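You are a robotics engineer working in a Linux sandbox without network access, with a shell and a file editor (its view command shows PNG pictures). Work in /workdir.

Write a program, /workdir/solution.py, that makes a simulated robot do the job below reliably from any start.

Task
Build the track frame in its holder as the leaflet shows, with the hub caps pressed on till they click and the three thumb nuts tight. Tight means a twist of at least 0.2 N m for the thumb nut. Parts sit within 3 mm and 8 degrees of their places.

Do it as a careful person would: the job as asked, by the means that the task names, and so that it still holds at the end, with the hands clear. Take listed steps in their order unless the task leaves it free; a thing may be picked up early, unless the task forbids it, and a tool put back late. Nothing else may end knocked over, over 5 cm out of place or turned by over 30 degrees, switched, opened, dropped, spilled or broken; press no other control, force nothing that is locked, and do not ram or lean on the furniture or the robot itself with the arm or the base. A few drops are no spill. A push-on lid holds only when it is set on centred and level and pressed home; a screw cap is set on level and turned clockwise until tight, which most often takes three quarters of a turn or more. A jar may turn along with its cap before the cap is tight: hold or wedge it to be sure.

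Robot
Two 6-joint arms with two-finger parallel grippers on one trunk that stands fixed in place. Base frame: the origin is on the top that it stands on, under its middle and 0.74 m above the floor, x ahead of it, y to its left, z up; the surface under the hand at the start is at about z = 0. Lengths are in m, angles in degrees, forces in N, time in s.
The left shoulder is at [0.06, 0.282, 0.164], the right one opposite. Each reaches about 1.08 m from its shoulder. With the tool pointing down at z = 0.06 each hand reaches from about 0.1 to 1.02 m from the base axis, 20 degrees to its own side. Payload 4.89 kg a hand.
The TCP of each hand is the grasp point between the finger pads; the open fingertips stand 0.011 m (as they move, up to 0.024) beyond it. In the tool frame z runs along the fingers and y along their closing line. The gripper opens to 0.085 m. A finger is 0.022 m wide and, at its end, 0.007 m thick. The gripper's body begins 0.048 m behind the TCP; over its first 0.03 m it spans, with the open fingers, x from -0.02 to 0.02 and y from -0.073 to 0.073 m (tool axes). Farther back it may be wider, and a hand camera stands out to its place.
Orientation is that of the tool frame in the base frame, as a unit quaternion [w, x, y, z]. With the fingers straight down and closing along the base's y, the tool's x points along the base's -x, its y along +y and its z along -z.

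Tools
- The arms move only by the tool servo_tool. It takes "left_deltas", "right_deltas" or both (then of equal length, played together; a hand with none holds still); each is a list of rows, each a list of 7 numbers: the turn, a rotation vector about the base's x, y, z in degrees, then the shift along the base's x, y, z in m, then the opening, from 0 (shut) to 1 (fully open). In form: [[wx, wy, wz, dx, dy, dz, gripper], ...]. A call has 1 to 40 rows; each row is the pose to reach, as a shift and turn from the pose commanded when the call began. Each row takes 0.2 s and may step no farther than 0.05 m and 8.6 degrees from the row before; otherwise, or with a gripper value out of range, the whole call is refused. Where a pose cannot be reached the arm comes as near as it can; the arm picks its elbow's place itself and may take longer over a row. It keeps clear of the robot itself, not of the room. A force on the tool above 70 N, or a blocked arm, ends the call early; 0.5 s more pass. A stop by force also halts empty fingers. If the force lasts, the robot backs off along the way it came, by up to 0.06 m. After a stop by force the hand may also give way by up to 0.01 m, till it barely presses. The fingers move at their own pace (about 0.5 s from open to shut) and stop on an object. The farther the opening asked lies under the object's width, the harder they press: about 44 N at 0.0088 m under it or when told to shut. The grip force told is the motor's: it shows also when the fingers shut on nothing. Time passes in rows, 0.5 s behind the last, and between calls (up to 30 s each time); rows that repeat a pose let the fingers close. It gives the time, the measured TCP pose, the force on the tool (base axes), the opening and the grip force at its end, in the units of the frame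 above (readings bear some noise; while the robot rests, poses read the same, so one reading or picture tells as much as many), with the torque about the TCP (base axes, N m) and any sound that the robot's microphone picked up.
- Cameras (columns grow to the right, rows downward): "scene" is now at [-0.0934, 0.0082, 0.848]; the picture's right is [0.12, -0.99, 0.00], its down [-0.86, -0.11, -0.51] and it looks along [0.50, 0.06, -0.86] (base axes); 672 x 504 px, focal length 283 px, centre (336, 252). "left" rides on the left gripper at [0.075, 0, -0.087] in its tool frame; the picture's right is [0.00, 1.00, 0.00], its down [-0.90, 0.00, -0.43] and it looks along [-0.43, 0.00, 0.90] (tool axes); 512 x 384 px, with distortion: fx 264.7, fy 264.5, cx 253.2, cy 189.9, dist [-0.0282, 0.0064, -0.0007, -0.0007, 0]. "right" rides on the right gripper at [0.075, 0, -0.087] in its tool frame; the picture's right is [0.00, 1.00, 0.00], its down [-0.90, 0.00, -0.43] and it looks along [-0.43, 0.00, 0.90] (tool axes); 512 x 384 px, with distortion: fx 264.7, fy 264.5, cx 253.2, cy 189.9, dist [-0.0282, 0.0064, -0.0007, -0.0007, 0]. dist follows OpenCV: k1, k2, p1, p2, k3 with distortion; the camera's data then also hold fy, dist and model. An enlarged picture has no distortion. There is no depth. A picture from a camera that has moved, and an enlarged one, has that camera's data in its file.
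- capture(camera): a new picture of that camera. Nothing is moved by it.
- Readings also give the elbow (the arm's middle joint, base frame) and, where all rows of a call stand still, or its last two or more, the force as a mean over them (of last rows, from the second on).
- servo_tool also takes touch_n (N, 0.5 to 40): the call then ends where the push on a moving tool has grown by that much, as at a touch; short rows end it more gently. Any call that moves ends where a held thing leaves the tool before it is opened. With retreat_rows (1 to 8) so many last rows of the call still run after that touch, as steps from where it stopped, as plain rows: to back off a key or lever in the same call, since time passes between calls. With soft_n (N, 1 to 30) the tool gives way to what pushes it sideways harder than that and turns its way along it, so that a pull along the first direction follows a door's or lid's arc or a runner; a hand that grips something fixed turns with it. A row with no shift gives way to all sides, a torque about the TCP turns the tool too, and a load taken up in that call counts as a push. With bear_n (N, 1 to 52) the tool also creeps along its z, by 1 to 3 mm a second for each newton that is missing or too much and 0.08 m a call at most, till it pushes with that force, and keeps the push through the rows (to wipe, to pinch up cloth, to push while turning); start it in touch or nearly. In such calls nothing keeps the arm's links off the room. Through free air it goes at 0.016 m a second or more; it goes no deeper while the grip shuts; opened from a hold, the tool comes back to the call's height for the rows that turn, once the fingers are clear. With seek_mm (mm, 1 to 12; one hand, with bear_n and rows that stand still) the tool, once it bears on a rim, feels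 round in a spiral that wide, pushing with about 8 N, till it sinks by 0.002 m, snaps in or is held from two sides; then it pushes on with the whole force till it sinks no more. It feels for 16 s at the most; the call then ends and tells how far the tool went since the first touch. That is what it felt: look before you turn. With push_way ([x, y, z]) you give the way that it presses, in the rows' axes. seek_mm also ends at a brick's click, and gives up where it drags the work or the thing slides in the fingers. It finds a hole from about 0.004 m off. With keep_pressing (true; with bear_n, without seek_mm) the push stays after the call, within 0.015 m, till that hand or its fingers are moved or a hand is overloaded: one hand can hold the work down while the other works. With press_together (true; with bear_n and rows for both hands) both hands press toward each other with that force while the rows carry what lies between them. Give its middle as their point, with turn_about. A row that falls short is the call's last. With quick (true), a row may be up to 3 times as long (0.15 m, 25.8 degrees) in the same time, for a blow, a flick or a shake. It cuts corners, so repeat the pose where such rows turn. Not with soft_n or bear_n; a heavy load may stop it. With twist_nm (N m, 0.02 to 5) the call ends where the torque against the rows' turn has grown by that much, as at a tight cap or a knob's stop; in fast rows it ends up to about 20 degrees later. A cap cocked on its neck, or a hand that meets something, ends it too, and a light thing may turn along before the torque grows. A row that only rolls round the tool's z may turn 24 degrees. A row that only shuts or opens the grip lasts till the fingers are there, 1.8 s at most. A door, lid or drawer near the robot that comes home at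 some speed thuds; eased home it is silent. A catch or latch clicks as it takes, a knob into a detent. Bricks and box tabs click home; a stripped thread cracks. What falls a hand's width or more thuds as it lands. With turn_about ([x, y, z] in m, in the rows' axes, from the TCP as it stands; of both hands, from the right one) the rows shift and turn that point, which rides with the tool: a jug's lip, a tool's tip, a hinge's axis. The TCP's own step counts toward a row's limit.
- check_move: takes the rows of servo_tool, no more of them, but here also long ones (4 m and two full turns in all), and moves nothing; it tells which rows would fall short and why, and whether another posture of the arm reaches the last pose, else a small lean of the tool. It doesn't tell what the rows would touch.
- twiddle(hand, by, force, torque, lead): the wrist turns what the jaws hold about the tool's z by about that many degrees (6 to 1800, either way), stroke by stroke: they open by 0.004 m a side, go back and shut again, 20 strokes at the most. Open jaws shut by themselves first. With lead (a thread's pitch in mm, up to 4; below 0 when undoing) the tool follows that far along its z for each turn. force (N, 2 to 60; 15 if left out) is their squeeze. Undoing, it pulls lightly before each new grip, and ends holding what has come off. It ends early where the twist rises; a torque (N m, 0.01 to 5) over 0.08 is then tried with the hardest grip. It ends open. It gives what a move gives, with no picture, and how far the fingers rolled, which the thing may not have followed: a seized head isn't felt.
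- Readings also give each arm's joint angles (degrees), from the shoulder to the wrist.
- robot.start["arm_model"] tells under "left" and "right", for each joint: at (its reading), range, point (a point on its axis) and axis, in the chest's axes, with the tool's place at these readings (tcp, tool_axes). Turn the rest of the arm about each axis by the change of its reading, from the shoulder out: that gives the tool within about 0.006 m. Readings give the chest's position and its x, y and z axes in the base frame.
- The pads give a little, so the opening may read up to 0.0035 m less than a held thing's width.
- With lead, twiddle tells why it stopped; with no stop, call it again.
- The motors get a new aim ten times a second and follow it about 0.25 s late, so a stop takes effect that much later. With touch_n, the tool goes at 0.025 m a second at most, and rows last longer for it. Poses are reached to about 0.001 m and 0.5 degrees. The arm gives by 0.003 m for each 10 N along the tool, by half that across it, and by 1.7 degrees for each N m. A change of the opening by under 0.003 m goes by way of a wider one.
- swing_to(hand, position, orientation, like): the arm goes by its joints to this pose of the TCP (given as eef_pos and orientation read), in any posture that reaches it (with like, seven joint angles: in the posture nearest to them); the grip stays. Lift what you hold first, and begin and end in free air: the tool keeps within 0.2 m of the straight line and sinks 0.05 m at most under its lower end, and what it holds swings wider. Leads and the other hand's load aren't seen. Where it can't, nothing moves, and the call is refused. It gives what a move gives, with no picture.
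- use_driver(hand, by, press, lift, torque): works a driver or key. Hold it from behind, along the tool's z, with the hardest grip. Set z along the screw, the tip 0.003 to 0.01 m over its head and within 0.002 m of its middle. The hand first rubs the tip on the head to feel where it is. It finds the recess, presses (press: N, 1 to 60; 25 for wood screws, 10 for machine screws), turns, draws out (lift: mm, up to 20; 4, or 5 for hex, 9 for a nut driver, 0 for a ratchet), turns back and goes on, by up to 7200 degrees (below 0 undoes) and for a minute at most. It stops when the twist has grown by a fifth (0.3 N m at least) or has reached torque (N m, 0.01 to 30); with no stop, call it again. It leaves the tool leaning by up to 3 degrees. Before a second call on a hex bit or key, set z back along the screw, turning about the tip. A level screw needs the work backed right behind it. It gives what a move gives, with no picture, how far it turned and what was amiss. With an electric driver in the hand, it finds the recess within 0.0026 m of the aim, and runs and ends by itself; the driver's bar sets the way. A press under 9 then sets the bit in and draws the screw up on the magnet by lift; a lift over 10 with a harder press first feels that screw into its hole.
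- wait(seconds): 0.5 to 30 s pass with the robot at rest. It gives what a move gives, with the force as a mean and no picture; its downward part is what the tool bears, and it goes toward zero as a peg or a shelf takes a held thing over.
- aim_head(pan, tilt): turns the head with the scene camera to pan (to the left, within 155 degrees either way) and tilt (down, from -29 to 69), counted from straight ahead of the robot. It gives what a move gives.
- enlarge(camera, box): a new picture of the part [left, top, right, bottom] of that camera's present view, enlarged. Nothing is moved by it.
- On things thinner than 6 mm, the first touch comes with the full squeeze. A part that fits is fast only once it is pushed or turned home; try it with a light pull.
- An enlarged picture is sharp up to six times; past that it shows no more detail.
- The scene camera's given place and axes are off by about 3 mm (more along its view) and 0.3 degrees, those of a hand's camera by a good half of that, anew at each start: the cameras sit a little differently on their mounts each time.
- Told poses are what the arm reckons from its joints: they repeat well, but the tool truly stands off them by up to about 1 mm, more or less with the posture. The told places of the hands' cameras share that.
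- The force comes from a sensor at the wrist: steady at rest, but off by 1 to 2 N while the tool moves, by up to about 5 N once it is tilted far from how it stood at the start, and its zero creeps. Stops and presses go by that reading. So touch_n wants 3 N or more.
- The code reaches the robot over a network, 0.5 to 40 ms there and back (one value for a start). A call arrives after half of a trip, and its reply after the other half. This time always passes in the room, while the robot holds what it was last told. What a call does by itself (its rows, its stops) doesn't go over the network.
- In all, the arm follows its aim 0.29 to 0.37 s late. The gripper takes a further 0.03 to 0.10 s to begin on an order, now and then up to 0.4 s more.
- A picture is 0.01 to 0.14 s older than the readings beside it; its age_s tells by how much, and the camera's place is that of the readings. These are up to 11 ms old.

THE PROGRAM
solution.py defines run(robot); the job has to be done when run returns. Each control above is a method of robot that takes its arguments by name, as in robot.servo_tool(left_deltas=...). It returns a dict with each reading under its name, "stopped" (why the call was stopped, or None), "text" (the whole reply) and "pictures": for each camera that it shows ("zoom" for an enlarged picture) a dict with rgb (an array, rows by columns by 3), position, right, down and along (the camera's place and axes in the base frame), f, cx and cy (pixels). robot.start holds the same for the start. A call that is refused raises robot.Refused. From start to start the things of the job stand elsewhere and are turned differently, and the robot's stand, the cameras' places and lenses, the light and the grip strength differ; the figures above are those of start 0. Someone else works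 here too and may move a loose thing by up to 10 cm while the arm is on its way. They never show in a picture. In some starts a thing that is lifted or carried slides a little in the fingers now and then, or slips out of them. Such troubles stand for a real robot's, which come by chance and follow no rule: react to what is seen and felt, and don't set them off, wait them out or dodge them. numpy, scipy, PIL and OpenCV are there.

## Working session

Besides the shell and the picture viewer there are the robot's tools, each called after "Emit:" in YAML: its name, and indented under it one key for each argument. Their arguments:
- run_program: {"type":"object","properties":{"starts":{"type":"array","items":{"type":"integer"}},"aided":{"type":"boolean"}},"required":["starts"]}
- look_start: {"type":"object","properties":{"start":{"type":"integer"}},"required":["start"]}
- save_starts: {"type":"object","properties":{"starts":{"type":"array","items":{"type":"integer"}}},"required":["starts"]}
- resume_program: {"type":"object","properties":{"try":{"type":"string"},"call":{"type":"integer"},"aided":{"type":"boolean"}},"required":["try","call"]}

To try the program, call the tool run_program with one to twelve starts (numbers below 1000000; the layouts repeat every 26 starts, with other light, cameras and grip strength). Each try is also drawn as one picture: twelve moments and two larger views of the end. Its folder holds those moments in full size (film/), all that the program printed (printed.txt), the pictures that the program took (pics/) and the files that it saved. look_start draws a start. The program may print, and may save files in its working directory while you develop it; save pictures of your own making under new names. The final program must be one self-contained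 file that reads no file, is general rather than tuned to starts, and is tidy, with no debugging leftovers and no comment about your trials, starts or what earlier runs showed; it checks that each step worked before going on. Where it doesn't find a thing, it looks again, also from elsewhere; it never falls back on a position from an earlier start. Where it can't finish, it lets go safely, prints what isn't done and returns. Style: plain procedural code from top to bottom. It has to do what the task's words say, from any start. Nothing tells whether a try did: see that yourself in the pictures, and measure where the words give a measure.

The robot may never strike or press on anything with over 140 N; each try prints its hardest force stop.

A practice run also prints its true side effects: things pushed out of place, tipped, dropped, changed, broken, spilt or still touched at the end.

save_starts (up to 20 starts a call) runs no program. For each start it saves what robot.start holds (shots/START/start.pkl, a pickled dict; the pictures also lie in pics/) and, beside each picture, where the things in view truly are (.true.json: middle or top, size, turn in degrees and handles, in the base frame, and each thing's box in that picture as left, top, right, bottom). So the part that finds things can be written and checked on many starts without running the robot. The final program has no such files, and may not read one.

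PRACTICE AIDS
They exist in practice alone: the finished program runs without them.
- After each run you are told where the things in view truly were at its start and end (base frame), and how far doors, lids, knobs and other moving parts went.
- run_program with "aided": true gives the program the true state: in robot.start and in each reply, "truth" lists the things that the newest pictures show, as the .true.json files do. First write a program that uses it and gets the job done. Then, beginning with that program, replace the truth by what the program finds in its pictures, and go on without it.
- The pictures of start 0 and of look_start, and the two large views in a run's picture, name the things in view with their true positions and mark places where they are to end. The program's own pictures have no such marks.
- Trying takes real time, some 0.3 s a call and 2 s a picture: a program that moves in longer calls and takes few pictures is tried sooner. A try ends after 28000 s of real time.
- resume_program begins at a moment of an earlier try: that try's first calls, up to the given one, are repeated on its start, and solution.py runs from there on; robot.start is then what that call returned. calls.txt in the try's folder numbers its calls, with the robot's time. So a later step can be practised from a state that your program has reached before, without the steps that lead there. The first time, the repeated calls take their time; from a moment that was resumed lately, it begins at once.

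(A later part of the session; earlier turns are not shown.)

```bash
cd /workdir/dev; cat p6_parts.py p7_look.py
```

```text
# ---------------------------------------------------------------- finding the parts
# A part is a dict: kind, middle, axes and the score of its best sighting. It is 'sure' once it was seen whole and
# well, 'examined' once it was measured from close by and 'fitted' once it is on the frame.

WITHIN_REACH = (MAP_X > 0.04) | (np.abs(np.abs(MAP_Y) - 0.2) < 0.1)


def part_points(part, margin=0.0):
    """Points whose hull covers a part."""
    middle, axes, half = part_solid(part)
    if part['kind'] == 'plate':
        return surface_points((middle, axes, half + margin), 0.009)
    rim = circle(0, half[0] + margin, 20)[0]
    return middle + np.vstack([rim + UP * sign * (half[1] + margin) for sign in (-1, 1)]) @ part['axes'].T


def box_points(boxes, margin):
    return [surface_points((middle, axes, half + margin), 0.03) for middle, axes, half in boxes]


def uncovered(chart, clouds):
    """The map's pixels that none of these convex clouds of points covers."""
    mask = np.ones(MAP_SIZE, np.uint8)
    for points in clouds:
        paint_out(mask, chart, points)
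    return mask > 0


def cover(chart, mask, part):
    """The share of a part's picture that lies in the mask, and how well the two fit each other."""
    hull = cv2.convexHull(np.round(project(chart, part_points(part))).astype(np.int32))[:, 0]
    low, high = hull.min(0) - 6, hull.max(0) + 7
    if low.min() < 0 or (high > MAP_SIZE[::-1]).any():
        return 0.0, 0.0
    near = mask[low[1]:high[1], low[0]:high[0]]
    within = cv2.fillConvexPoly(np.zeros(near.shape, np.uint8), hull - low, 1)
    both, around = (near & (within > 0)).sum(), cv2.dilate(within, disc(11)) > 0
    return both / within.sum(), both / (near & around | (within > 0)).sum()


def ground_under(job, place):
    """The height of what a round part would stand on there."""
    boxes = job['board'][:1] + [placed(box, *job['frame']) for box in HOLDER]
    boxes += [part_solid(part) for part in job['parts'] if part['kind'] == 'plate']
    tops = [middle[2] + half[2] for middle, axes, half in boxes if (np.abs((place - middle) @ axes)[:2] < half[:2]).all()]
    return max(tops, default=0.0)


def resting_poses(kind):
    """The ways that a round part can rest on a level top: its axis and the height of its middle."""
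    shape = PARTS[kind]
    poses = [(axis, shape['height'] / 2 * MM) for axis in ([UP] if shape['either_way'] else [UP, -UP])]
    return poses + [(heading(yaw), shape['radius'] * MM) for yaw in range(0, 180 if shape['either_way'] else 360, 15)]


def name_patch(job, chart, odd, pixel, kinds):
    """The part that best explains the odd patch at this pixel. Of a shiny sleeve little looks odd."""
    tries = []
    for kind in kinds:
        for axis, height in resting_poses(kind):
            level, axes = ground_under(job, onto_level(chart, pixel, MAP_Z)) + height, axes_along(axis)
            spans = LEVEL * (0.016 if kind in ('sleeve', 'idler', 'sprocket') else 0.011)
            middle, edges = best_place([chart], PARTS[kind], onto_level(chart, pixel, level), axes, spans, 0.001)
            part = dict(kind=kind, middle=middle, axes=axes, edges=edges)
            fit = cover(chart, odd, part)[1]
            tries.append((edges + 0.5 * (min(3 * fit, 0.6) if kind == 'sleeve' else fit) + 0.06 * (axis[2] > 0), part))
    return max(tries, key=lambda found: found[0], default=(0.0, None))


def find_round_parts(job, chart, changed=None):
    """The round parts that lie about on a map, and the mask of where any part would have shown.

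    On the holder only what is yellow, red or has changed since the last survey stands out.
    """
    searched = chart['clear'] & WITHIN_REACH & under(table_box(job), -0.01)
    searched &= uncovered(chart, box_points(job['leaflet'][:1], 0.004))
    plain = uncovered(chart, box_points([placed(HOLDER[0], *job['frame'])] + job['rests'], 0.004))
    built = uncovered(chart, box_points([placed(box_between((-35, -184, 12), (35, 184, 66)), *job['frame'])], 0))
    built &= uncovered(chart, [part_points(part, 0.005) for part in job['parts'] if part['kind'] == 'plate'])
    odd = built & (chart['yellow'] | chart['red'] | plain & ~chart['table'] & ~chart['wood'])
    if changed is not None:
        odd |= changed & ~(plain & built)
    odd = opened(closed(opened(odd & searched, 3), 7), 5)
    searched &= plain & built
    left, parts = odd.astype(np.uint8), []
    for _ in range(40):
        _, radius, _, pixel = cv2.minMaxLoc(cv2.distanceTransform(left, cv2.DIST_L2, 5))
        if radius < 2.8:
            break
        near = np.hypot(*np.mgrid[-30:31, -30:31]) <= radius + 1
        colour = next((name for name in COLOURED
                       if cv2.getRectSubPix(chart[name].view(np.uint8), (61, 61), pixel)[near].mean() > 0.25), 'dark')
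        kinds = [kind for kind in COLOURED[colour] if 0.3 < radius / PARTS[kind]['radius'] < 1.9]
        score, part = name_patch(job, chart, odd, pixel, kinds)
        cv2.circle(left, pixel, int(radius) + 4, 0, -1)
        if score > 0.8 and part['edges'] > 0.5 and not any(overlapping(part, other) for other in parts):
            paint_out(left, chart, part_points(part, 0.004))
            parts.append(dict(part, score=score, examined=False, sure=score > 0.97 and cover(chart, searched, part)[0] > 0.9))
    return parts, searched


def overlapping(part, other):
    radii = PARTS[part['kind']]['radius'] + PARTS[other['kind']]['radius']
    return np.linalg.norm(part['middle'] - other['middle']) < (radii / 2 + 9) * MM


def apart(part, other):
    return np.linalg.norm(part['middle'] - other['middle']) > 0.009


def find_plate(job, chart):
    """The plate is the long yellow patch; its holes tell which way round it lies."""
    yellow = chart['yellow'] & under(table_box(job)) & uncovered(chart, box_points(job['leaflet'][:1], 0.004))
    pixel, yaw, contrast = best_rectangle(yellow, (56, 220), 8)
    if contrast < 0.5:
        return None
    tries = []
    for axes in (turn(UP, yaw + more + half) for more in (-1.5, 0, 1.5) for half in (0, 180)):
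        tries.append((*best_place([chart], PARTS['plate'], onto_level(chart, pixel, 0.015), axes, LEVEL * 0.009, 0.001), axes))
    middle, edges, axes = max(tries, key=lambda found: found[1])
    fit = fit_body([chart], PARTS['plate'], middle, axes, LEVEL * 0.002, [UP], (2.0, 1.5, 1.0))
    return dict(kind='plate', middle=fit['middle'], axes=fit['axes'], score=edges, sure=True, examined=False)


def loose_parts(job):
    return [part for part in job['parts'] if 'fitted' not in part and all(part is not load for load in job['load'].values())]


def forget(job, part):
    job['parts'] = [other for other in job['parts'] if other is not part]


def dismiss(job, part):
    """Forgets a part that is not where it seemed to be. If that was sure, someone has moved it."""
    forget(job, part)
    job['barren'].append(part['middle'])
    job['lost'] |= bool(part['sure'])


def loose_round_parts(job):
    return [part for part in loose_parts(job) if part['kind'] != 'plate']


def update_parts(job, chart, changed=None, keep=None):
    """Brings the list of parts up to what a map shows. A part that it misses is first doubted, then forgotten."""
    found, searched = find_round_parts(job, chart, changed)
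    known = loose_round_parts(job)
    for part in (part for part in known if part is not keep):
        new = max((new for new in found if overlapping(part, new)), key=lambda new: new['score'], default=None)
        if new and (new['sure'], new['score']) > (part['sure'], part['score']):
            part.update(new)
        elif not new and cover(chart, searched, part)[0] > 0.95:
            if not part['sure']:
                forget(job, part)
            part.update(sure=False, examined=False, score=0.8)
    for new in found:
        barren = not new['sure'] and any(np.linalg.norm(new['middle'] - place) < 0.014 for place in job['barren'])
        if not barren and not any(overlapping(part, new) for part in known):
            job['parts'].append(new)
    kept = []
    for part in sorted(loose_round_parts(job), key=lambda part: (part is not keep, not part['sure'], -part['score'])):
        if any(overlapping(part, other) and not (part['examined'] and apart(part, other)) for other in kept):
            forget(job, part)
        else:
            kept.append(part)
    job['unseen'] &= ~cv2.erode(searched.view(np.uint8), disc(31)).view(bool)


def surplus(job, kind):
    """How many more parts of this kind are known for sure than the leaflet asks for."""
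    return sum(part['kind'] == kind and part['sure'] for part in job['parts']) - sum(step[0] == kind for step in STEPS)


def lacking(job, kind):
    return surplus(job, kind) < 0


def used_up(job, kind):
    return sum(part['kind'] == kind and 'fitted' in part for part in job['parts']) == sum(step[0] == kind for step in STEPS)


def on_holder(job, part):
    return (np.abs((part['middle'] - job['frame'][0]) @ job['frame'][1])[:2] < HOLDER[0][2][:2]).all()

# ---------------------------------------------------------------- looking

CAMERA_AT = np.array([0.075, 0, -0.087])
CAMERA_ALONG = unit((-0.43, 0, 0.9))


def as_view(picture):
    u, _, vt = np.linalg.svd(np.column_stack([picture[name] for name in ('right', 'down', 'along')]))
    view = dict(rgb=np.ascontiguousarray(picture['rgb']), eye=np.array(picture['position'], float), axes=u @ vt,
                f=picture['f'], centre=np.array([picture['cx'], picture['cy']]) - 0.5)
    if 'dist' in picture:
        lens, plain = (np.array([[view['f'], 0, view['centre'][0]], [0, fy, view['centre'][1]], [0, 0, 1]])
                       for fy in (picture['fy'], view['f']))
        view['rgb'] = cv2.undistort(view['rgb'], lens, np.array(picture['dist'], float), None, plain)
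    return view


def hand_view(job, hand, position, axes):
    """The view that a hand's camera has at this pose of the tool, with a stale picture."""
    lens = job['lens'][hand]
    blocks = finger_boxes(float(reading(job, hand, 'finger_gap'))) + palm_boxes()[:1]
    return dict(lens, eye=position + axes @ lens['eye'], axes=axes @ lens['axes'],
                blocks=[placed(box, position, axes) for box in blocks])


def look(job, camera, box=None):
    """A new view from a camera, of all that it sees or of a box in its picture."""
    if box is None:
        view = as_view(call(job, 'capture', camera=camera)['pictures'][camera])
    else:
        view = as_view(call(job, 'enlarge', camera=camera, box=[float(edge) for edge in box])['pictures']['zoom'])
    if camera == 'scene':
        return dict(view, eye=view['eye'] + job['mount'][camera])
    position, axes = measured(job, camera)
    return dict(view, eye=view['eye'] + axes @ job['mount'][camera], blocks=hand_view(job, camera, position, axes)['blocks'])


def look_at(job, hand, place, radius):
    """An enlarged view of a ball round this place."""
    view = hand_view(job, hand, *measured(job, hand))
    size = np.array(view['rgb'].shape[1::-1], float)
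    half = size / size[1] * np.clip(view['f'] * radius / np.linalg.norm(place - view['eye']), size[1] / 12, size[1] / 2.1)
    middle = np.clip(project(view, place), half, size - half)
    return look(job, hand, (*(middle - half), *(middle + half)))


def hand_map(job, hand, tiles=1):
    """The map of what a hand's camera sees, from so many pictures each way."""
    size = np.array(job['lens'][hand]['rgb'].shape[1::-1], float)
    boxes = [(*(size * 0.46 * corner), *(size * (0.46 * np.array(corner) + 0.54))) for corner in np.ndindex(2, 2)]
    return table_map([look(job, hand, box) for box in (boxes if tiles > 1 else [None])], robot_bodies(job, 0.003))


def scene_map(job, pan=0.0):
    """The map of what the head's camera sees, with both arms parked."""
    for hand in sorted(SIDE, key=lambda hand: hand != job['active']):
        park(job, hand)
    job['reply'] = call(job, 'aim_head', pan=pan, tilt=62)
    views = [look(job, 'scene')]
    size = np.array(views[0]['rgb'].shape[1::-1], float)
    for corner in [(u, v) for v in (-0.32, 0.06) for u in (-0.77, -0.26, 0.25)]:
        low = np.maximum(views[0]['centre'] + views[0]['f'] * np.array(corner), 0)
        views.append(look(job, 'scene', (*low, *np.minimum(low + views[0]['f'] * np.array((0.52, 0.39)), size))))
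    return table_map(views, robot_bodies(job, 0.008))


def changes_since(job, chart):
    """Where the head's map differs from the one that is kept for comparison, but for what was fitted since."""
    rgb, fitted = job['before']
    now, before = (np.log(cv2.GaussianBlur(image, (0, 0), 1.0).astype(np.float32) + 12) for image in (chart['rgb'], rgb))
    change = now - before
    change -= np.median(change[chart['table']][::9], 0)
    since = [part_points(part, 0.003) for part in job['parts'] if part.get('fitted', 0) > fitted]
    return (np.abs(change).max(2) > 0.3) & uncovered(chart, since)


def survey(job, keep=False):
    """Finds anew, with the head, what stands on the table. With keep, later surveys are compared with this one."""
    chart = scene_map(job)
    find_fixtures(job, chart)
    if not used_up(job, 'plate'):
        plate = find_plate(job, chart)
        job['parts'] = [part for part in job['parts'] if part['kind'] != 'plate'] + ([plate] if plate else [])
        if plate and not job['rests']:
            job['rests'] = [placed(box, plate['middle'], plate['axes']) for box in RESTS]
    job['unseen'] = under(table_box(job), -0.03) & WITHIN_REACH & (MAP_X > 0)
    job['unseen'] &= (np.hypot(MAP_X - 0.06, np.abs(MAP_Y) - 0.42) > 0.09) & ((MAP_X > 0.08) | (np.abs(MAP_Y) > 0.07))
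    taken = [placed(HOLDER[0], *job['frame'])] + [part_solid(part) for part in job['parts'] if part['kind'] == 'plate']
    for box, margin in [(box, 0.016) for box in taken + job['rests']] + [(box, 0.062) for box in job['leaflet'][1:2]]:
        job['unseen'] &= ~under(box, margin)
    update_parts(job, chart, None if keep else changes_since(job, chart))
    if keep:
        job['before'] = chart['rgb'], sum('fitted' in part for part in job['parts'])
    job['lost'] = False


def in_sight(job, hand, pose, points, margin):
    """Which of the points the hand's camera would see from this pose."""
    view = hand_view(job, hand, pose[:3], tool_axes(*pose[3:]))
    seen = inside(view, project(view, points), 25) & ((points - view['eye']) @ view['axes'][:, 2] > 0)
    seen &= np.linalg.norm((points - view['eye'])[:, :2], axis=1) < 1.2 * view['eye'][2]
    for middle, axes, half in view['blocks'] + job['leaflet'][:1] + HEAD_POST:
        seen &= ~hidden_by_box(view['eye'], points, (middle, axes, half + margin / 2))
    along = points + np.linspace(0, 0.7, 8)[:, None, None] * (view['eye'] - points)
    for link in arm_links(hand, pose)[:4] + arm_links(OTHER[hand], PARKED[OTHER[hand]])[:4]:
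        seen &= (from_link(along, link) > margin).all(0)
    return seen


def go_to_see(job, hands, place, distance, points=None, unlike=None):
    """Takes one of the hands to where its camera sees the place and most of the points, from another side than
    the eye unlike. Returns that hand, or None."""
    yaws, tilts = (grid.ravel() for grid in np.meshgrid(np.arange(-180.0, 180, 30), (-30.0, -15, 0, 20, 38, 54)))
    choices = []
    for hand, far in ((hand, far) for hand in hands for far in (distance, 1.35 * distance)):
        poses = np.column_stack([place - tool_axes(yaws, tilts) @ (CAMERA_AT + far * CAMERA_ALONG), yaws, tilts])
        for pose in poses[(room_at(job, hand, poses) > 0.012) & (poses[:, 2] > 0.065)]:
            seen = in_sight(job, hand, pose, np.vstack([place, place if points is None else points]), 0.016)
            back = tool_axes(*pose[3:]) @ -CAMERA_ALONG
            worth = seen.mean() + 0.3 * back[2] - far - 0.0005 * abs(wrap(pose[3] - aimed(job, hand)[3]))
            worth -= 0.25 * np.linalg.norm(place - base_of(hand))
            if unlike is not None:
                worth += min(angle_between(back, unit(unlike - place)), 45) / 60
            if seen[0]:
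                choices.append((worth + 0.05 * (hand == job['active']), hand, pose))
    for _, hand, pose in sorted(choices, key=lambda choice: -choice[0])[:4]:
        if go(job, hand, pose) is None:
            return hand
    return None


def promise(job, part, kind):
    """How likely a close look shows that a part is of this kind, which is lacking: over 1.1 is likely, under 0.5 not."""
    dropped = kind in job['dropped']
    if part['sure'] and surplus(job, part['kind']) <= 0:
        return 0.3 * (part['kind'] in alike(kind))
    return (part['score'] + 0.15 * (part['kind'] == kind) + 0.1 * (part['axes'][2, 2] > 0.9 or dropped)
            + 0.3 * (dropped and on_holder(job, part)))


def search(job, kind):
    """Looks with the hands, at doubtful parts and at what has not been seen, till no part of this kind is lacking."""
    from_frame = np.hypot(MAP_X - job['frame'][0][0], MAP_Y - job['frame'][0][1])
    for _ in range(40):
        if kind == 'plate' or not lacking(job, kind):
            break
        depth = cv2.distanceTransform(job['unseen'].view(np.uint8), cv2.DIST_L2, 5)
        doubts = [(promise(job, part, kind), part) for part in loose_round_parts(job)
                  if not part['examined'] and not (part['sure'] and part['kind'] == kind)]
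        worth, part = max(doubts, key=lambda doubt: doubt[0], default=(-1, None))
        if worth >= (1.1 if depth.max() >= 24 else 0.5 if depth.max() >= 6 else 0):
            hand = go_to_see(job, SIDE, part['middle'], 0.19)
            part['examined'] = True
            if hand:
                examine(job, hand, part)
        elif depth.max() >= 6:
            spot = np.unravel_index((np.minimum(depth, 45) - 60 * from_frame - 99 * (depth < 5)).argmax(), MAP_SIZE)
            away = np.hypot(MAP_X - MAP_X[spot], MAP_Y - MAP_Y[spot])
            near = (job['unseen'] & (away < 0.25))[::20, ::20]
            points = np.column_stack([MAP_X[::20, ::20][near], MAP_Y[::20, ::20][near], np.full(near.sum(), MAP_Z)])
            hand = go_to_see(job, SIDE, np.array([MAP_X[spot], MAP_Y[spot], MAP_Z]), 0.27, points)
            if hand:
                update_parts(job, hand_map(job, hand, 2))
            job['unseen'] &= away > 0.035
        else:
            break
    for part in loose_round_parts(job):
        if on_holder(job, part) and not part['sure'] and part['kind'] != 'nut' and not lacking(job, kind):
            forget(job, part)


def fit_standing(job, views, part, kind):
    """The fit of a part of this kind that stands at about the part's place; one that was dropped may be head down."""
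    shape, pixel = PARTS[kind], project(views[0], part['middle'])
    grounds = {ground_under(job, part['middle'] + 0.014 * heading(yaw)) for yaw in (0, 90, 180, 270)}
    ways = [np.eye(3)] + [DOWN] * (kind in job['dropped'] and not shape['either_way'])
    fits = []
    for ground, axes in ((ground, axes) for ground in grounds for axes in ways):
        start = onto_level(views[0], pixel, ground + shape['height'] / 2 * MM)
        start, _ = best_place(views, shape, start, axes, LEVEL * 0.018, 0.0006)
        fit = fit_body(views, shape, start, axes, np.diag((0.001, 0.001, 0.0003)), LEVEL * 0.7)
        fits.append(dict(fit, kind=kind, axes=axes))
    return max(fits, key=lambda fit: fit['share'])


def fit_any_way(views, middle, kinds, span):
    """The best fit of a round part of one of these kinds, however it lies, from views of two sides."""
    heights = np.linspace(-1, 1, 130)
    axes = list(np.sqrt(1 - heights ** 2)[:, None] * np.array([heading(137.5 * k) for k in range(130)]) + heights[:, None] * UP)
    axes += [heading(yaw) for yaw in range(0, 360, 12)]
    fits = []
    for kind in kinds:
        tries = [(*best_place(views, PARTS[kind], middle, axes_along(axis), np.eye(3) * span, span / 14), axes_along(axis))
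                 for axis in axes if axis[2] >= 0 or not PARTS[kind]['either_way']]
        for start, _, own in sorted(tries, key=lambda found: -found[1])[:6]:
            fit = fit_body(views, PARTS[kind], start, own, np.eye(3) * 0.002, own.T[:2] * 10, (2.0, 1.5, 1.0, 0.7, 0.5, 0.35, 0.3))
            fits.append(dict(fit, kind=kind))
    best = max(fits, key=lambda fit: fit['share'] - 4 / np.sqrt(fit['count'] + 1))
    axis = best['axes'][:, 2] * (np.sign(best['axes'][2, 2] + 1e-9) if PARTS[best['kind']]['either_way'] else 1)
    return dict(best, axes=axes_along(axis))


def fit_plate(job, hand, plate):
    """The plate's place from its holes, on its rests or off them."""
    views = [look(job, hand), look_at(job, hand, plate['middle'], 0.07)]
    fits = []
    for level in (plate['middle'][2], 0.003, 0.009, 0.015):
        start = onto_level(views[0], project(views[0], plate['middle']), level)
        start, _ = best_place(views[:1], PARTS['plate'], start, plate['axes'], LEVEL * 0.014, 0.0008)
        fits.append(fit_body(views, PARTS['plate'], start, plate['axes'], np.eye(3) * 0.003, np.eye(3) * 2,
                             (3.0, 2.0, 1.5, 1.0, 0.7, 0.5, 0.35)))
    return dict(max(fits, key=lambda fit: fit['share']), kind='plate')


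def colour_fits(view, part):
    """Whether a part has the colour of its kind in a view, glare aside. A shiny sleeve may show any."""
    hull = cv2.convexHull(np.round(project(view, part_points(part, -0.001))).astype(np.int32))
    pixels = view['rgb'][cv2.fillConvexPoly(np.zeros(view['rgb'].shape[:2], np.uint8), hull, 1) > 0]
    logs = np.log(pixels[pixels.max(1) < 245] + 12.0)
    red, green = (logs[:, :2] - logs[:, 2:]).T
    warm = red > 0.5
    colour = 'dark' if warm.sum() <= 0.35 * len(warm) else 'yellow' if np.median(green[warm] / red[warm]) > 0.4 else 'red'
    return part['kind'] in COLOURED[colour] + ['sleeve']


def identify(job, hand, part, chart):
    """The fit of whatever round part is at this part's place, or None. One that does not stand is seen from two sides."""
    radius = PARTS[part['kind']]['radius'] * MM + 0.024
    views = [look_at(job, hand, part['middle'], radius)]
    others = [kind for kind in PARTS if kind not in ('plate', part['kind']) and not used_up(job, kind)]
    for kinds in ([] if used_up(job, part['kind']) else [part['kind']], others):
        fits = [fit_standing(job, views, part, kind) for kind in kinds]
        fits = [fit for fit in fits if fit['share'] > (0.76 if kinds is others else 0.7) and fit['count'] > 60
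                and colour_fits(views[0], fit) and (kinds is not others or overlapping(fit, part))]
        if fits:
            return max(fits, key=lambda fit: fit['share'])
    if cover(chart, chart['table'] | chart['wood'], part)[0] > 0.9 and part['kind'] != 'sleeve':
        return None
    if go_to_see(job, [hand], part['middle'], 0.19, unlike=views[0]['eye']):
        views.append(look_at(job, hand, part['middle'], radius))
    kinds = [kind for kind in alike(part['kind']) if not used_up(job, kind) and (kind == part['kind'] or lacking(job, kind))]
    fit = fit_any_way(views, part['middle'], kinds, 0.016) if kinds else None
    return fit if fit and fit['share'] > 0.55 and colour_fits(views[0], fit) else None


def examine(job, hand, part):
    """Takes a close look at a loose part and at what stands round it. Returns whether the part is there."""
    chart = hand_map(job, hand)
    fit = fit_plate(job, hand, part) if part['kind'] == 'plate' else identify(job, hand, part, chart)
    there = fit is not None and fit['share'] > 0.5 and not any(
        'fitted' in other and other['kind'] == fit['kind'] and not apart(other, fit) for other in job['parts'])
    if there:
        part.update(kind=fit['kind'], middle=fit['middle'], axes=fit['axes'], score=2.0, sure=True, examined=True)
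    else:
        dismiss(job, part)
    update_parts(job, chart, keep=part)
    return there


def fit_pins(job, wide, close):
    """The frame's fit in a wide and a close view from a camera that may sit some mm off, most of all along its view."""
    middle, axes = job['frame']
    for view, span, grain, lifts in ((wide, 0.016, 0.0007, np.arange(-14, 15, 2.0)), (close, 0.003, 0.0003, np.arange(-4, 4.1, 0.5))):
        tries = [best_place([view], PINS, middle + UP * lift * MM, axes, LEVEL * span, grain) for lift in lifts]
        middle = max(tries, key=lambda found: found[1])[0]
        fit = fit_body([view], PINS, middle, axes, np.eye(3) * 0.002, [UP], np.array((2.0, 1.5, 1.0, 1.0)) * grain / MM)
        middle, axes = fit['middle'], fit['axes'] if view is wide else axes
    return dict(fit, axes=axes)


def calibrate(job, hand):
    """Looks at the frame's pins from three sides: that tells where the frame is and how the camera sits."""
    seen, yaws, tools = [], [], []
    for yaw in (-90.0, 0.0, 90.0, 45.0, -45.0, 135.0, -135.0):
        if len(seen) == 3 or go(job, hand, np.array([*frame_point(job, (0, 0), 115), yaw, 0])):
            continue
        fit = fit_pins(job, look(job, hand), look_at(job, hand, frame_point(job, (0, 0), 52), 0.055))
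        if fit['share'] > 0.42:
            seen.append(fit['middle'])
            yaws.append(yaw_of(fit['axes'] @ job['frame'][1].T))
            tools.append(measured(job, hand)[1])
    if len(seen) < 2:
        return False
    rows = np.vstack([np.hstack([LEVEL.T, -axes]) for axes in tools])
    solution = np.linalg.lstsq(rows, np.concatenate(seen), rcond=None)[0]
    job['frame'] = np.array([*solution[:2], 0]), turn(UP, np.mean(yaws)) @ job['frame'][1]
    job['mount'][hand] = job['mount'][hand] + solution[2:]
    return True
```

```bash
cd /workdir/dev; cat p8_grasp.py p9_fit.py
```

```text
# ---------------------------------------------------------------- picking up and setting down
# A held part has its 'grip' (middle and axes in the tool's frame), the fingers' 'gap' and its 'points'.

TILTS = (-35.0, 55.0)
LOOK_BACK = 0.07


def upright_tilt(axis):
    """The tilt of the tool at which an axis, given in the tool's frame, points up."""
    return float(np.degrees(np.arctan2(axis[0], -axis[2])))


def possible_tilt(tilt):
    return TILTS[0] - 5 < wrap(tilt) < TILTS[1] + 5


def grasp_choices(part):
    """Ways to grasp a part, as rows of the pose, the part's width, the opening and a cost.

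    Best is a grasp along the part's axis. Next comes one from which it can be set down upright, then lying.
    """
    shape, plate, rows = PARTS[part['kind']], part['kind'] == 'plate', []
    half = (shape['height'] - shape['tip']) / 2 * MM
    for axis in [part['axes'][:, 2] * sign for sign in (1, -1) if sign == 1 or shape['either_way'] and part['axes'][2, 2] < 0.3]:
        centre = part['middle'] + axis * shape['tip'] / 2 * MM
        own = yaw_of(part['axes']) + 90 if plate else np.degrees(np.arctan2(axis[1], axis[0]))
        for yaw in np.concatenate([[own, own + 180], [] if plate else np.arange(-180.0, 180, 10)]):
            ahead, aside, up = axis @ turn(UP, yaw)
            lean = np.degrees(np.arctan2(ahead, up))
            if abs(aside) > (0.35 if plate else 0.14) or abs(aside) > 0.03 and abs(up) < 0.8:
                continue
            for tilt in {float(np.clip(np.round(lean, 1), *TILTS)), -35.0, -24.0, -12.0, 0.0, 12.0, 24.0, 35.0, 45.0, 55.0}:
                left = wrap(tilt - lean)
                cost = (0 if abs(left) < 2 else 1 + abs(left) / 100 if possible_tilt(left)
                        else 2.5 if possible_tilt(left + 90) or possible_tilt(left - 90) else 3.5)
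                if plate and abs(left) > 25:
                    continue
                for off, more in ((22, 0), (-22, 0.02)) if plate else ((0, 0), (4, 0.2), (-4, 0.2), (8, 0.35), (-8, 0.35)):
                    for depth, worse in ((half, 0), (0.6 * half, 0.2), (0.2 * half, 0.4), (-0.1 * half, 0.6))[:3 + plate]:
                        rows.append((*centre, yaw, tilt, off * MM, depth, shape['grip'] * MM, cost + more + worse + 2 * abs(aside)))
    if not plate and abs(part['axes'][2, 2]) < 0.2:
        own = np.degrees(np.arctan2(part['axes'][1, 2], part['axes'][0, 2]))
        rows += [(*part['middle'], own + yaw, tilt, 0, 0.6 * shape['radius'] * MM, shape['height'] * MM, 3 + abs(tilt) / 100)
                 for yaw in (90, -90) for tilt in (0, -20, 20, 35)]
    if not rows:
        return np.zeros((0, 8))
    rows = np.array(rows)
    beyond = np.array([tip_beyond(width) for width in rows[:, 7]]) - rows[:, 6]
    axes = tool_axes(rows[:, 3], rows[:, 4])
    rows[:, :3] -= axes[:, :, 0] * rows[:, 5:6] + axes[:, :, 2] * beyond[:, None]
    tips = rows[:, 2] + axes[:, 2, 2] * (beyond + rows[:, 6]) - 0.011 * np.abs(axes[:, 2, 0])
    rows = rows[tips > 0.001]
    return np.vstack([np.column_stack([rows[:, :5], rows[:, 7], rows[:, 7] + play, rows[:, 8] + worse])
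                      for play, worse in ((0.016, 0), (0.007, 0.25))])


def alike_grasps(one, other):
    """Whether two grasps (hand, pose) are much the same."""
    return one[0] == other[0] and np.abs(wrap(one[1] - other[1])[3:]).max() <= 25


def best_grasps(job, part):
    """A few grasps that have room, the best first: (cost, hand, pose, width, opening)."""
    choices, found = grasp_choices(part), []
    for cost in np.unique(np.round(choices[:, 7], 1)):
        if found and cost > min(grasp[0] for grasp in found):
            break
        level = choices[np.round(choices[:, 7], 1) == cost]
        for hand, (width, gap) in ((hand, pair) for hand in SIDE for pair in np.unique(level[:, 5:7], axis=0)):
            rows = level[(level[:, 5] == width) & (level[:, 6] == gap)]
            room = room_at(job, hand, rows[:, :5], gap, part)
            for back, opening, less in ((0, width, 0), (0.03, gap, 0), (LOOK_BACK, gap, 0.006)):
                rows, room = rows[room > 0.0012], room[room > 0.0012]
                if len(rows):
                    room = np.minimum(room, room_at(job, hand, backed(rows[:, :5], back), opening, part) - less)
            far = np.linalg.norm(part['middle'] - base_of(hand)) + 0.8 * part.get('tried by', []).count(hand)
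            for row, free in zip(rows[room > 0.0012], room[room > 0.0012]):
                effort = 0.06 * (hand != job['active']) + max(far - 0.55, 0) + 0.0006 * abs(wrap(row[3] - aimed(job, hand)[3]))
                effort += 0.4 * sum(alike_grasps((hand, row[:5]), failed) for failed in part.get('failed grasps', []))
                found.append((row[7] + 60 * max(0.008 - free, 0) + effort, hand, row[:5], width, gap))
    found.sort(key=lambda grasp: grasp[0])
    few = []
    for grasp in found:
        if len(few) < 4 and not any(alike_grasps(grasp[1:3], other[1:3]) for other in few):
            few.append(grasp)
    return few


def reach_over(job, part):
    """Takes a hand to a little short of its grasp on the part. Returns the hand, the grasp's pose and width, or None."""
    for _, hand, pose, width, gap in best_grasps(job, part):
        job['gap'][hand] = gap
        if go(job, hand, backed(pose, LOOK_BACK)) is None:
            return hand, pose, width
    return None


def hold(job, hand, part, middle, axes):
    """Notes where the part sits in the hand."""
    position, tool = measured(job, hand)
    part.update(middle=middle, axes=axes, grip=((middle - position) @ tool, tool.T @ axes))
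    part.update(gap=float(reading(job, hand, 'finger_gap')), points=(part_points(part) - position) @ tool)
    job['load'][hand] = part


def still_held(job, hand):
    """Whether the hand still has its load. If not, the part has to be found again."""
    part = job['load'][hand]
    if part and ('left the tool' in (job['reply']['stopped'] or '') or reading(job, hand, 'finger_gap') < 0.45 * part['gap']):
        job['load'][hand], job['lost'] = None, True
        job['gap'][hand] = float(reading(job, hand, 'finger_gap')) + 0.004
        job['dropped'].add(part['kind'])
        job['barren'] = []
        forget(job, part)
    return job['load'][hand] is not None


def pick_up(job, part):
    """Looks at the part from close by, grasps it and lifts it. Returns the hand that holds it, or None."""
    kind, ready = part['kind'], reach_over(job, part)
    hand = ready[0] if ready else go_to_see(job, SIDE, part['middle'], 0.19)
    if hand is None or not examine(job, hand, part) or part['kind'] != kind:
        return None
    ready = reach_over(job, part)
    if ready is None:
        return None
    hand, pose, width = ready
    drive(job, hand, line(aimed(job, hand), backed(pose, 0.035)))
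    drive(job, hand, line(aimed(job, hand), pose, 0.005), touch_n=7)
    opening = job['gap'][hand]
    gap = set_gap(job, hand, 0) if np.linalg.norm(measured(job, hand)[0] - pose[:3]) < 0.003 else opening
    if 0.72 * width - 0.001 < gap < width + 0.004:
        position, tool = measured(job, hand)
        axes = part['axes']
        if kind != 'plate' and abs(axes[:, 2] @ tool[:, 1]) < 0.7:
            axis = unit(axes[:, 2] - tool[:, 1] * (axes[:, 2] @ tool[:, 1]))
            flip = PARTS[kind]['either_way'] and not possible_tilt(upright_tilt(axis @ tool))
            axes = axes_along(-axis if flip else axis)
        hold(job, hand, part, part['middle'] - tool[:, 1] * ((part['middle'] - position) @ tool[:, 1]), axes)
        shift(job, hand, UP * 0.012)
        return hand if still_held(job, hand) else None
    set_gap(job, hand, opening)
    drive(job, hand, line(aimed(job, hand), backed(pose, LOOK_BACK), 0.02))
    part['failed grasps'] = part.get('failed grasps', []) + [(hand, pose)]
    part['misses'] = part.get('misses', 0) + (gap < 0.5 * width)
    if part['misses'] >= 3:
        dismiss(job, part)
    return None


def let_go(job, hand, play, back=0.06):
    """Opens the hand by play and draws it back along the fingers. Returns the part that it held."""
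    part = job['load'][hand]
    position, tool = measured(job, hand)
    part.update(middle=position + tool @ part['grip'][0], axes=tool @ part['grip'][1], examined=False, score=0.8)
    job['gap'][hand], job['load'][hand] = part['gap'] + play, None
    drive(job, hand, [np.concatenate([position, aimed(job, hand)[3:]])] * 3)
    poses = line(aimed(job, hand), backed(aimed(job, hand), back), 0.02)
    drive(job, hand, np.vstack([poses, poses[-1]]))
    mend_aim(job, hand)
    return part


def free_spots(job, hand, radius):
    """Places on the bare table within easy reach of the hand, those with room and near the hand first."""
    x, y = MAP_X[::20, ::20], MAP_Y[::20, ::20]
    far = np.hypot(x - base_of(hand)[0], y - base_of(hand)[1])
    good = (under(table_box(job), -0.08) & ~job['unseen'])[::20, ::20] & (far > 0.32) & (far < 0.68) & (x > 0.18)
    good &= np.hypot(x - base_of(OTHER[hand])[0], y - base_of(OTHER[hand])[1]) > 0.3
    spots = np.column_stack([x[good], y[good], np.zeros(good.sum())])
    solids = fixed_solids(job) + [part_solid(part) for part in job['parts'] if part is not job['load'][hand]]
    room = np.min([from_solid(spots, solid) for solid in solids], 0) - radius
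    cost = np.linalg.norm(spots - aimed(job, hand)[:3], axis=1) + 12 * np.maximum(0.055 - room, 0)
    return spots[room > 0.012][np.argsort(cost[room > 0.012])]


def set_down(job, hand):
    """Sets the held part on a free spot: upright if the wrist can turn it so, else on its side."""
    part = job['load'][hand]
    shape, axis = PARTS[part['kind']], part['grip'][1][:, 2]
    ways = [upright_tilt(axis) + more for more in ((0, 180, 90, -90) if shape['either_way'] else (0, 90, -90, 180))]
    tilt = 0.0 if abs(axis[1]) > 0.7 else next(float(np.clip(wrap(way), *TILTS)) for way in ways if possible_tilt(way))
    yaws = aimed(job, hand)[3] + np.array((0, 30, -30, 60, -60, 90, -90, 120, -120, 150, -150, 180.0))
    axes = tool_axes(yaws, np.full(len(yaws), tilt))
    height = max(-(part['points'] @ axes[0][2]).min(), 0.001 - (tool_points(part['gap'])[0] @ axes[0][2]).min())
    for spot in free_spots(job, hand, shape.get('radius', 112) * MM)[:60:2]:
        poses = np.column_stack([(spot - axes @ part['grip'][0])[:, :2], np.full(len(yaws), height), yaws, np.full(len(yaws), tilt)])
        room = np.min([room_at(job, hand, moved(poses, UP * 0.002), part['gap'] + 0.014), room_at(job, hand, moved(poses, UP * 0.02)),
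                       room_at(job, hand, backed(poses, 0.06), part['gap'] + 0.014)], 0)
        for pose in poses[room > 0.008][:1]:
            stopped = go(job, hand, moved(pose, UP * 0.02))
            if not stopped:
                drive(job, hand, line(aimed(job, hand), moved(pose, -UP * 0.001), 0.003), touch_n=4)
            if not still_held(job, hand):
                return
            if not stopped:
                let_go(job, hand, 0.014)
                return

# ---------------------------------------------------------------- fitting the parts

HOVER, NUT_RESTS = 0.069, 57
SNUG, TIGHT, SURELY_TIGHT = 0.11, 0.21, 0.28


def held_foot(part):
    """The held part's foot in the tool's frame."""
    middle, axes = part['grip']
    return middle - axes[:, 2] * PARTS[part['kind']]['height'] / 2 * MM


def foot_now(job, hand):
    position, tool = measured(job, hand)
    return position + tool @ held_foot(job['load'][hand])


def held_straight(part):
    axis = part['grip'][1][:, 2]
    return abs(axis[1]) < 0.1 and abs(upright_tilt(axis)) < (26 if part['kind'] == 'plate' else 10)


def standing_at(part, foot, yaws):
    """The poses, one for each yaw, that stand the held part upright with its foot at this place."""
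    yaws = np.asarray(yaws, float)
    tilts = np.full(yaws.shape, upright_tilt(part['grip'][1][:, 2]))
    return np.concatenate([foot - tool_axes(yaws, tilts) @ held_foot(part), np.stack([yaws, tilts], -1)], -1)


def fitting_yaw(job, hand, foot, frame_axes):
    """The yaw at which to fit the held part, and how far the fingers may then open; None if there is no room."""
    part = job['load'][hand]
    spin = yaw_of(frame_axes) - yaw_of(tool_axes(0.0, upright_tilt(part['grip'][1][:, 2])) @ part['grip'][1])
    facing = posture(hand, standing_at(part, foot, [0.0]))['facing'][0]
    yaws = {'plate': [spin], 'sprocket': spin + np.arange(0, 360, 60), 'nut': [facing + 150]}.get(part['kind'], np.arange(0, 360, 7.5))
    poses, best = standing_at(part, foot, wrap(np.array(yaws))), None
    for play in (0.010, 0.0055):
        room = np.min([room_at(job, hand, backed(poses, back), part['gap'] + play) for back in (0, 0.025, 0.06)], 0)
        worth = np.minimum(room, 0.004) + 0.2 * play - 6e-6 * np.abs(wrap(poses[:, 3] - aimed(job, hand)[3]))
        if room[worth.argmax()] > -0.001 and (best is None or worth.max() > best[0]):
            best = worth.max(), poses[worth.argmax(), 3], play
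    return best and best[1:]


def see_load(job, hand):
    """Measures how the part sits in the hand, where it may have slid. Returns whether it was made out."""
    part = job['load'][hand]
    shape, (position, tool) = PARTS[part['kind']], measured(job, hand)
    middle, axes = position + tool @ part['grip'][0], tool @ part['grip'][1]
    if part['kind'] == 'plate':
        views, turns = [look(job, hand), look_at(job, hand, middle, 0.05)], tool.T * ((1,), (2,), (1,))
    else:
        views, turns = [look_at(job, hand, middle, shape['radius'] * MM + 0.012)], tool.T[:2] * ((0.7,), (3,))
    shifts = tool.T * ((0.001,), (0.0005,), (0.0015,))
    start, _ = best_place(views, shape, middle, axes, tool.T[:2] * ((0.003,), (0.001,)), 0.0003)
    fit = fit_body(views, shape, start, axes, shifts, turns)
    if fit['share'] < 0.7:
        tries = [(*best_place(views, shape, middle, own, tool.T * ((0.012,), (0.001,), (0.012,)), 0.0005), own)
                 for own in (turn(tool[:, 1], lean) @ axes for lean in range(-40, 41, 4))]
        fits = [fit_body(views, shape, start, own, shifts, turns) for start, _, own in sorted(tries, key=lambda found: -found[1])[:4]]
        fit = max([dict(fit, share=fit['share'] + 0.05)] + fits, key=lambda found: found['share'])
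    if part['kind'] == 'sprocket':
        fits = [fit_body(views, HEX_BORE, fit['middle'], fit['axes'] @ turn(UP, spin), shifts * 0.2, [fit['axes'][:, 2] * 6])
                for spin in range(0, 60, 6)]
        fit = dict(fit, axes=max(fits, key=lambda found: found['share'])['axes'])
    if fit['share'] > 0.45:
        hold(job, hand, part, fit['middle'], fit['axes'])
    return fit['share'] > 0.45


def see_pins(job, hand, pin):
    """The frame's place and axes as this hand sees them by the pin, or by all pins for the plate."""
    origin, axes = job['frame']
    if pin in PIN_TOPS:
        top = frame_point(job, pin, PIN_TOPS[pin])
        views = [look_at(job, hand, top, 0.012)]
        start, _ = best_place(views, PIN, top, axes, LEVEL * 0.002, 0.0002)
        fit = fit_body(views, PIN, start, axes, LEVEL * 0.001, (), (0.5, 0.35, 0.3))
        fit['middle'] = fit['middle'] - top + origin
    else:
        views = [look(job, hand), look_at(job, hand, frame_point(job, (0, 0), 52), 0.06)]
        for view in views:
            view['blocks'] = view['blocks'] + [part_solid(job['load'][hand])]
        fit = fit_body(views, PINS, origin, axes, LEVEL * 0.001, [UP * 0.3], (1.5, 1.0, 0.7, 0.5, 0.35))
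    return (fit['middle'], fit['axes']) if fit['share'] > 0.5 else (origin, axes)


def lower_onto(job, hand, place, yaw, top, seat):
    """Slides the held part down its pin, feeling for the hole where it misses. Returns whether it got down."""
    part = job['load'][hand]
    kind, wheel = part['kind'], part['kind'] in ('idler', 'sprocket')
    above, entered, home = (standing_at(part, place + UP * z * MM, yaw) for z in (top + 2.5, max(39 if wheel else top - 3, seat), seat - 2))
    level = standing_at(part, place + UP * HOVER, yaw)
    for leg in (line(aimed(job, hand), level, 0.02), line(level, above, 0.02)):
        if drive(job, hand, leg):
            return False
        mend_aim(job, hand)
    if kind == 'plate':
        entered = standing_at(part, place + UP * 0.047, yaw)
    drive(job, hand, np.vstack([line(above, entered, 0.0012), line(entered, home, 0.004)]), touch_n=8 if kind == 'nut' else 14)
    for attempt in range(4):
        if not still_held(job, hand):
            return False
        foot = foot_now(job, hand)
        if foot[2] < (seat + (1.7 if kind == 'nut' else 2.5)) * MM or attempt == 3:
            break
        if kind == 'sprocket' and foot[2] < 0.044 and attempt != 1:
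            sweeps = np.concatenate([np.arange(0, 12, 1.5), np.arange(12, -12, -1.5), np.arange(-12, 1, 1.5)]) * (1 + attempt)
            for some in np.array_split(sweeps, 8):
                drive(job, hand, standing_at(part, foot_now(job, hand), yaw + some), bear_n=8)
                if foot_now(job, hand)[2] < foot[2] - 0.002:
                    break
        drive(job, hand, [aimed(job, hand)] * 2, bear_n=10, seek_mm=4)
    return foot[2] < (seat + (1.7 if kind == 'nut' else 2.5)) * MM and np.linalg.norm((foot - place)[:2]) < 0.005


def is_seated(job, hand, part, place, seat):
    """Looks whether the part that was just let go sits at its height on its pin."""
    shape = PARTS[part['kind']]
    middle = place + UP * (seat + shape['height'] / 2) * MM
    axes = job['frame'][1]
    views = [look_at(job, hand, middle, shape.get('radius', 70) * MM + 0.012)]
    start, _ = best_place(views, shape, middle, axes, np.diag((0.0006, 0.0006, 0.002)), 0.0003)
    fit = fit_body(views, shape, start, axes, np.diag((0.0004, 0.0004, 0.002)), np.eye(3) * 0.5 if part['kind'] == 'plate' else ())
    part.update(middle=middle, axes=axes)
    if fit['share'] > 0.5 and abs(fit['middle'][2] - middle[2]) < 0.0022:
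        return True
    if part['kind'] == 'plate':
        fit = fit_plate(job, hand, part)
    else:
        if go_to_see(job, [hand], middle, 0.19, unlike=views[0]['eye']):
            views.append(look_at(job, hand, middle, shape['radius'] * MM + 0.024))
        fit = fit_any_way(views, middle + UP * 0.008, [part['kind']], 0.016)
    if fit['share'] > 0.45 and np.linalg.norm(fit['middle'] - middle) < 0.0028 and angle_between(fit['axes'][:, 2], UP) < 7:
        return True
    part.update(middle=fit['middle'], axes=fit['axes'])
    job['dropped'].add(part['kind'])
    return False


def press_cap(job, hand, cap):
    """Presses the cap home with the shut fingers. Returns whether it has clicked."""
    top = cap['middle'] + UP * PARTS['cap']['height'] / 2 * MM
    pose = np.array([*(top + UP * tip_beyond(0)), aimed(job, hand)[3], 0])
    job['gap'][hand] = 0
    if go(job, hand, moved(pose, UP * 0.012)) is None:
        drive(job, hand, line(aimed(job, hand), moved(pose, -UP * 0.004), 0.003), touch_n=5)
        for force in (20, 35, 50):
            drive(job, hand, [aimed(job, hand)] * 5, bear_n=force)
            if 'snap' in job['sounds'] or 'click' in job['sounds']:
                break
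        drive(job, hand, line(aimed(job, hand), moved(pose, UP * 0.045), 0.02))
    return 'snap' in job['sounds'] or 'click' in job['sounds']


def rolled(pose, degrees, step, sink=0.0):
    """Poses that roll the hand clockwise about its fingers, and sink as a thread does."""
    count = int(np.ceil(abs(degrees) / step))
    return pose + np.arange(1, count + 1)[:, None] / count * np.array([0, 0, -sink, -degrees, 0])


def wind_back(job, hand, start):
    """Opens the fingers round a nut and turns the hand back to where its strokes start."""
    set_gap(job, hand, 0.034)
    drive(job, hand, line(aimed(job, hand), np.array([*start[:3], aimed(job, hand)[3], 0])))
    back = (start[3] - aimed(job, hand)[3]) % 360
    if 5 < back < 340:
        drive(job, hand, rolled(aimed(job, hand), -back, 23))
    mend_aim(job, hand)


def screw_down(job, hand):
    """Runs the held nut down its stud and tightens it, stroke by stroke. Returns the most twist that it bore at rest.

    The strokes run to their end, with the fingers slipping on a tight nut: a stop would turn the hand back.
    """
    nut, foot, yaw = job['load'][hand], foot_now(job, hand), aimed(job, hand)[3]
    first = standing_at(nut, foot, yaw - np.linspace(8, 296, 37))
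    drive(job, hand, moved(first, -UP * np.linspace(0.0003, 0.0012, 37)[:, None]), twist_nm=0.15)
    if not still_held(job, hand):
        return 0.0
    start = np.array([*foot_now(job, hand)[:2], NUT_RESTS * MM + tip_beyond(nut['gap']), yaw, 0])
    let_go(job, hand, 0.008, 0.0)
    idle, twists = [], [0.0]
    for _ in range(26):
        wind_back(job, hand, start)
        idle.append(reading(job, hand, 'moment')[2])
        if set_gap(job, hand, 0) < 0.0235:
            break
        stopped = drive(job, hand, rolled(aimed(job, hand), 299, 23, 0.0008))
        twists = [0.0] if stopped else twists + [reading(job, hand, 'moment')[2] - np.mean(idle)]
        snug, tight = (sum(twist > level for twist in twists) for level in (SNUG, TIGHT))
        if snug >= 2 and twists[-1] > SURELY_TIGHT or snug >= 6 and tight >= 2 or snug >= 11:
            break
    set_gap(job, hand, 0.036)
    drive(job, hand, np.vstack([line(aimed(job, hand), backed(aimed(job, hand), 0.05), 0.02), backed(aimed(job, hand), 0.05)]))
    return max(twists)


def fit_on(job, hand, pin, seat):
    """Takes the held part to its pin and fits it. Returns whether it is in place; the hand may still hold it if not."""
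    part = job['load'][hand]
    kind, frame = part['kind'], job['frame']
    if not held_straight(part):
        return False
    part['tried by'], job['sounds'] = part.get('tried by', []) + [hand], ''
    for _ in range(3):
        place = frame_point(job, pin, 0)
        way = fitting_yaw(job, hand, place + UP * seat * MM, frame[1])
        if way is None:
            return False
        aside = frame[1][:, 0] * 0.058 if kind == 'plate' else heading(way[0]) * (PARTS[kind]['radius'] + 4) * MM
        stopped = go(job, hand, standing_at(part, place + aside + UP * HOVER, way[0]))
        if not still_held(job, hand) or stopped or not see_load(job, hand):
            return False
        frame = see_pins(job, hand, pin)
        place = frame[0] + frame[1] @ np.array([*pin, 0]) * MM
        exact = fitting_yaw(job, hand, place + UP * seat * MM, frame[1])
        if exact is None or not held_straight(part):
            return False
        if abs(wrap(exact[0] - way[0])) > 40:
            continue
        if lower_onto(job, hand, place, exact[0], PIN_TOPS.get(pin, 60), NUT_RESTS if kind == 'nut' else seat):
            break
        if still_held(job, hand):
            shift(job, hand, UP * max(HOVER - foot_now(job, hand)[2], 0.002), 0.008)
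        if not still_held(job, hand):
            return False
    else:
        return False
    if kind == 'nut':
        part['fast'] = screw_down(job, hand) > TIGHT
    else:
        let_go(job, hand, exact[1])
    if not any(part is other for other in job['parts']) or not is_seated(job, hand, part, place, seat):
        return False
    if kind == 'cap':
        part['fast'] = press_cap(job, hand, part)
    part['fitted'] = 1 + sum('fitted' in other for other in job['parts'])
    return True


# ---------------------------------------------------------------- the job

def next_part(job, kind):
    """The loose part of this kind to take next: one that has strayed onto the holder, else the one that stands freest."""
    choices = []
    for part in (part for part in loose_parts(job) if part['kind'] == kind):
        solids = STAND + [part_solid(other) for other in loose_parts(job) if other is not part]
        room = min(from_solid(part['middle'], solid) for solid in solids)
        near = 0.4 * np.linalg.norm(part['middle'] - base_of(job['active']))
        cost = near + 20 * max(0.06 - room, 0) + (not part['sure']) + 2 * part.get('failures', 0) - 5 * on_holder(job, part)
        choices.append((cost, part))
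    return min(choices, key=lambda choice: choice[0], default=(0, None))[1]


def make_room(job, part):
    """Moves the nearest loose part, if there is one close by, away from a part that is hard to grasp."""
    gaps = [(from_solid(other['middle'], part_solid(part)) - PARTS[other['kind']]['radius'] * MM, other)
            for other in loose_round_parts(job) if other is not part]
    gap, other = min(gaps, key=lambda pair: pair[0], default=(1.0, None))
    hand = pick_up(job, other) if gap < 0.05 else None
    if hand:
        set_down(job, hand)


def do_step(job, kind, pin, seat):
    """Fits a part of this kind on its pin, whatever it takes to find it and stand it up. Returns whether it did."""
    fruitless = 0
    for _ in range(16):
        if any(job['load'].values()) or fruitless > 2:
            break
        if job['lost'] and lacking(job, kind):
            survey(job)
        search(job, kind)
        part = next_part(job, kind)
        hand = part and pick_up(job, part)
        if part is None:
            job.update(lost=True, barren=[])
            fruitless += 1
        elif hand is None:
            part['failures'] = part.get('failures', 0) + 1
            if part['failures'] >= 2 and any(part is other for other in job['parts']):
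                make_room(job, part)
        elif fit_on(job, hand, pin, seat):
            return True
        elif job['load'][hand]:
            set_down(job, hand)
    return False


def get_bearings(job):
    """Finds the frame, and by its pins how the three cameras sit. Returns whether that worked."""
    for pan in (0.0, 12.0, -12.0):
        chart = scene_map(job, pan)
        job['frame'] = seen = find_frame(chart)
        if seen is not None:
            find_fixtures(job, chart)
            if all(calibrate(job, hand) or calibrate(job, hand) for hand in SIDE):
                job['mount']['scene'] = job['frame'][0] - seen[0]
                return True
    return False


def new_job(robot):
    job = dict(robot=robot, reply=robot.start, aim={}, readings={}, lens={}, active='left', lost=False,
               gap=dict.fromkeys(SIDE, FULL_GAP), load=dict.fromkeys(SIDE), mount={name: np.zeros(3) for name in (*SIDE, 'scene')},
               frame=None, room=STAND, leaflet=[], board=[], rests=[], parts=[], barren=[], dropped=set(), sounds='')
    for hand in SIDE:
        lose_aim(job, hand)
        view, (position, tool) = as_view(robot.start['pictures'][hand]), measured(job, hand)
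        job['lens'][hand] = dict(view, eye=(view['eye'] - position) @ tool, axes=tool.T @ view['axes'])
    return job


def run(robot):
    job, left = new_job(robot), list(STEPS)
    try:
        if get_bearings(job):
            survey(job, keep=True)
            while left and do_step(job, *left[0]):
                if left.pop(0)[0] == 'plate':
                    survey(job, keep=True)
    except robot.Refused as refusal:
        print('The robot refused a move:', refusal)
    for hand in sorted(SIDE, key=lambda hand: hand != job['active']):
        if still_held(job, hand):
            set_down(job, hand)
        park(job, hand)
    faults = [f'{kind} at {pin} not fitted' for kind, pin, _ in left]
    faults += [f"a {part['kind']} is not fast" for part in job['parts'] if 'fitted' in part and not part.get('fast', True)]
    print('Not done: ' + '; '.join(faults) if faults else 'The track frame is built.')
```

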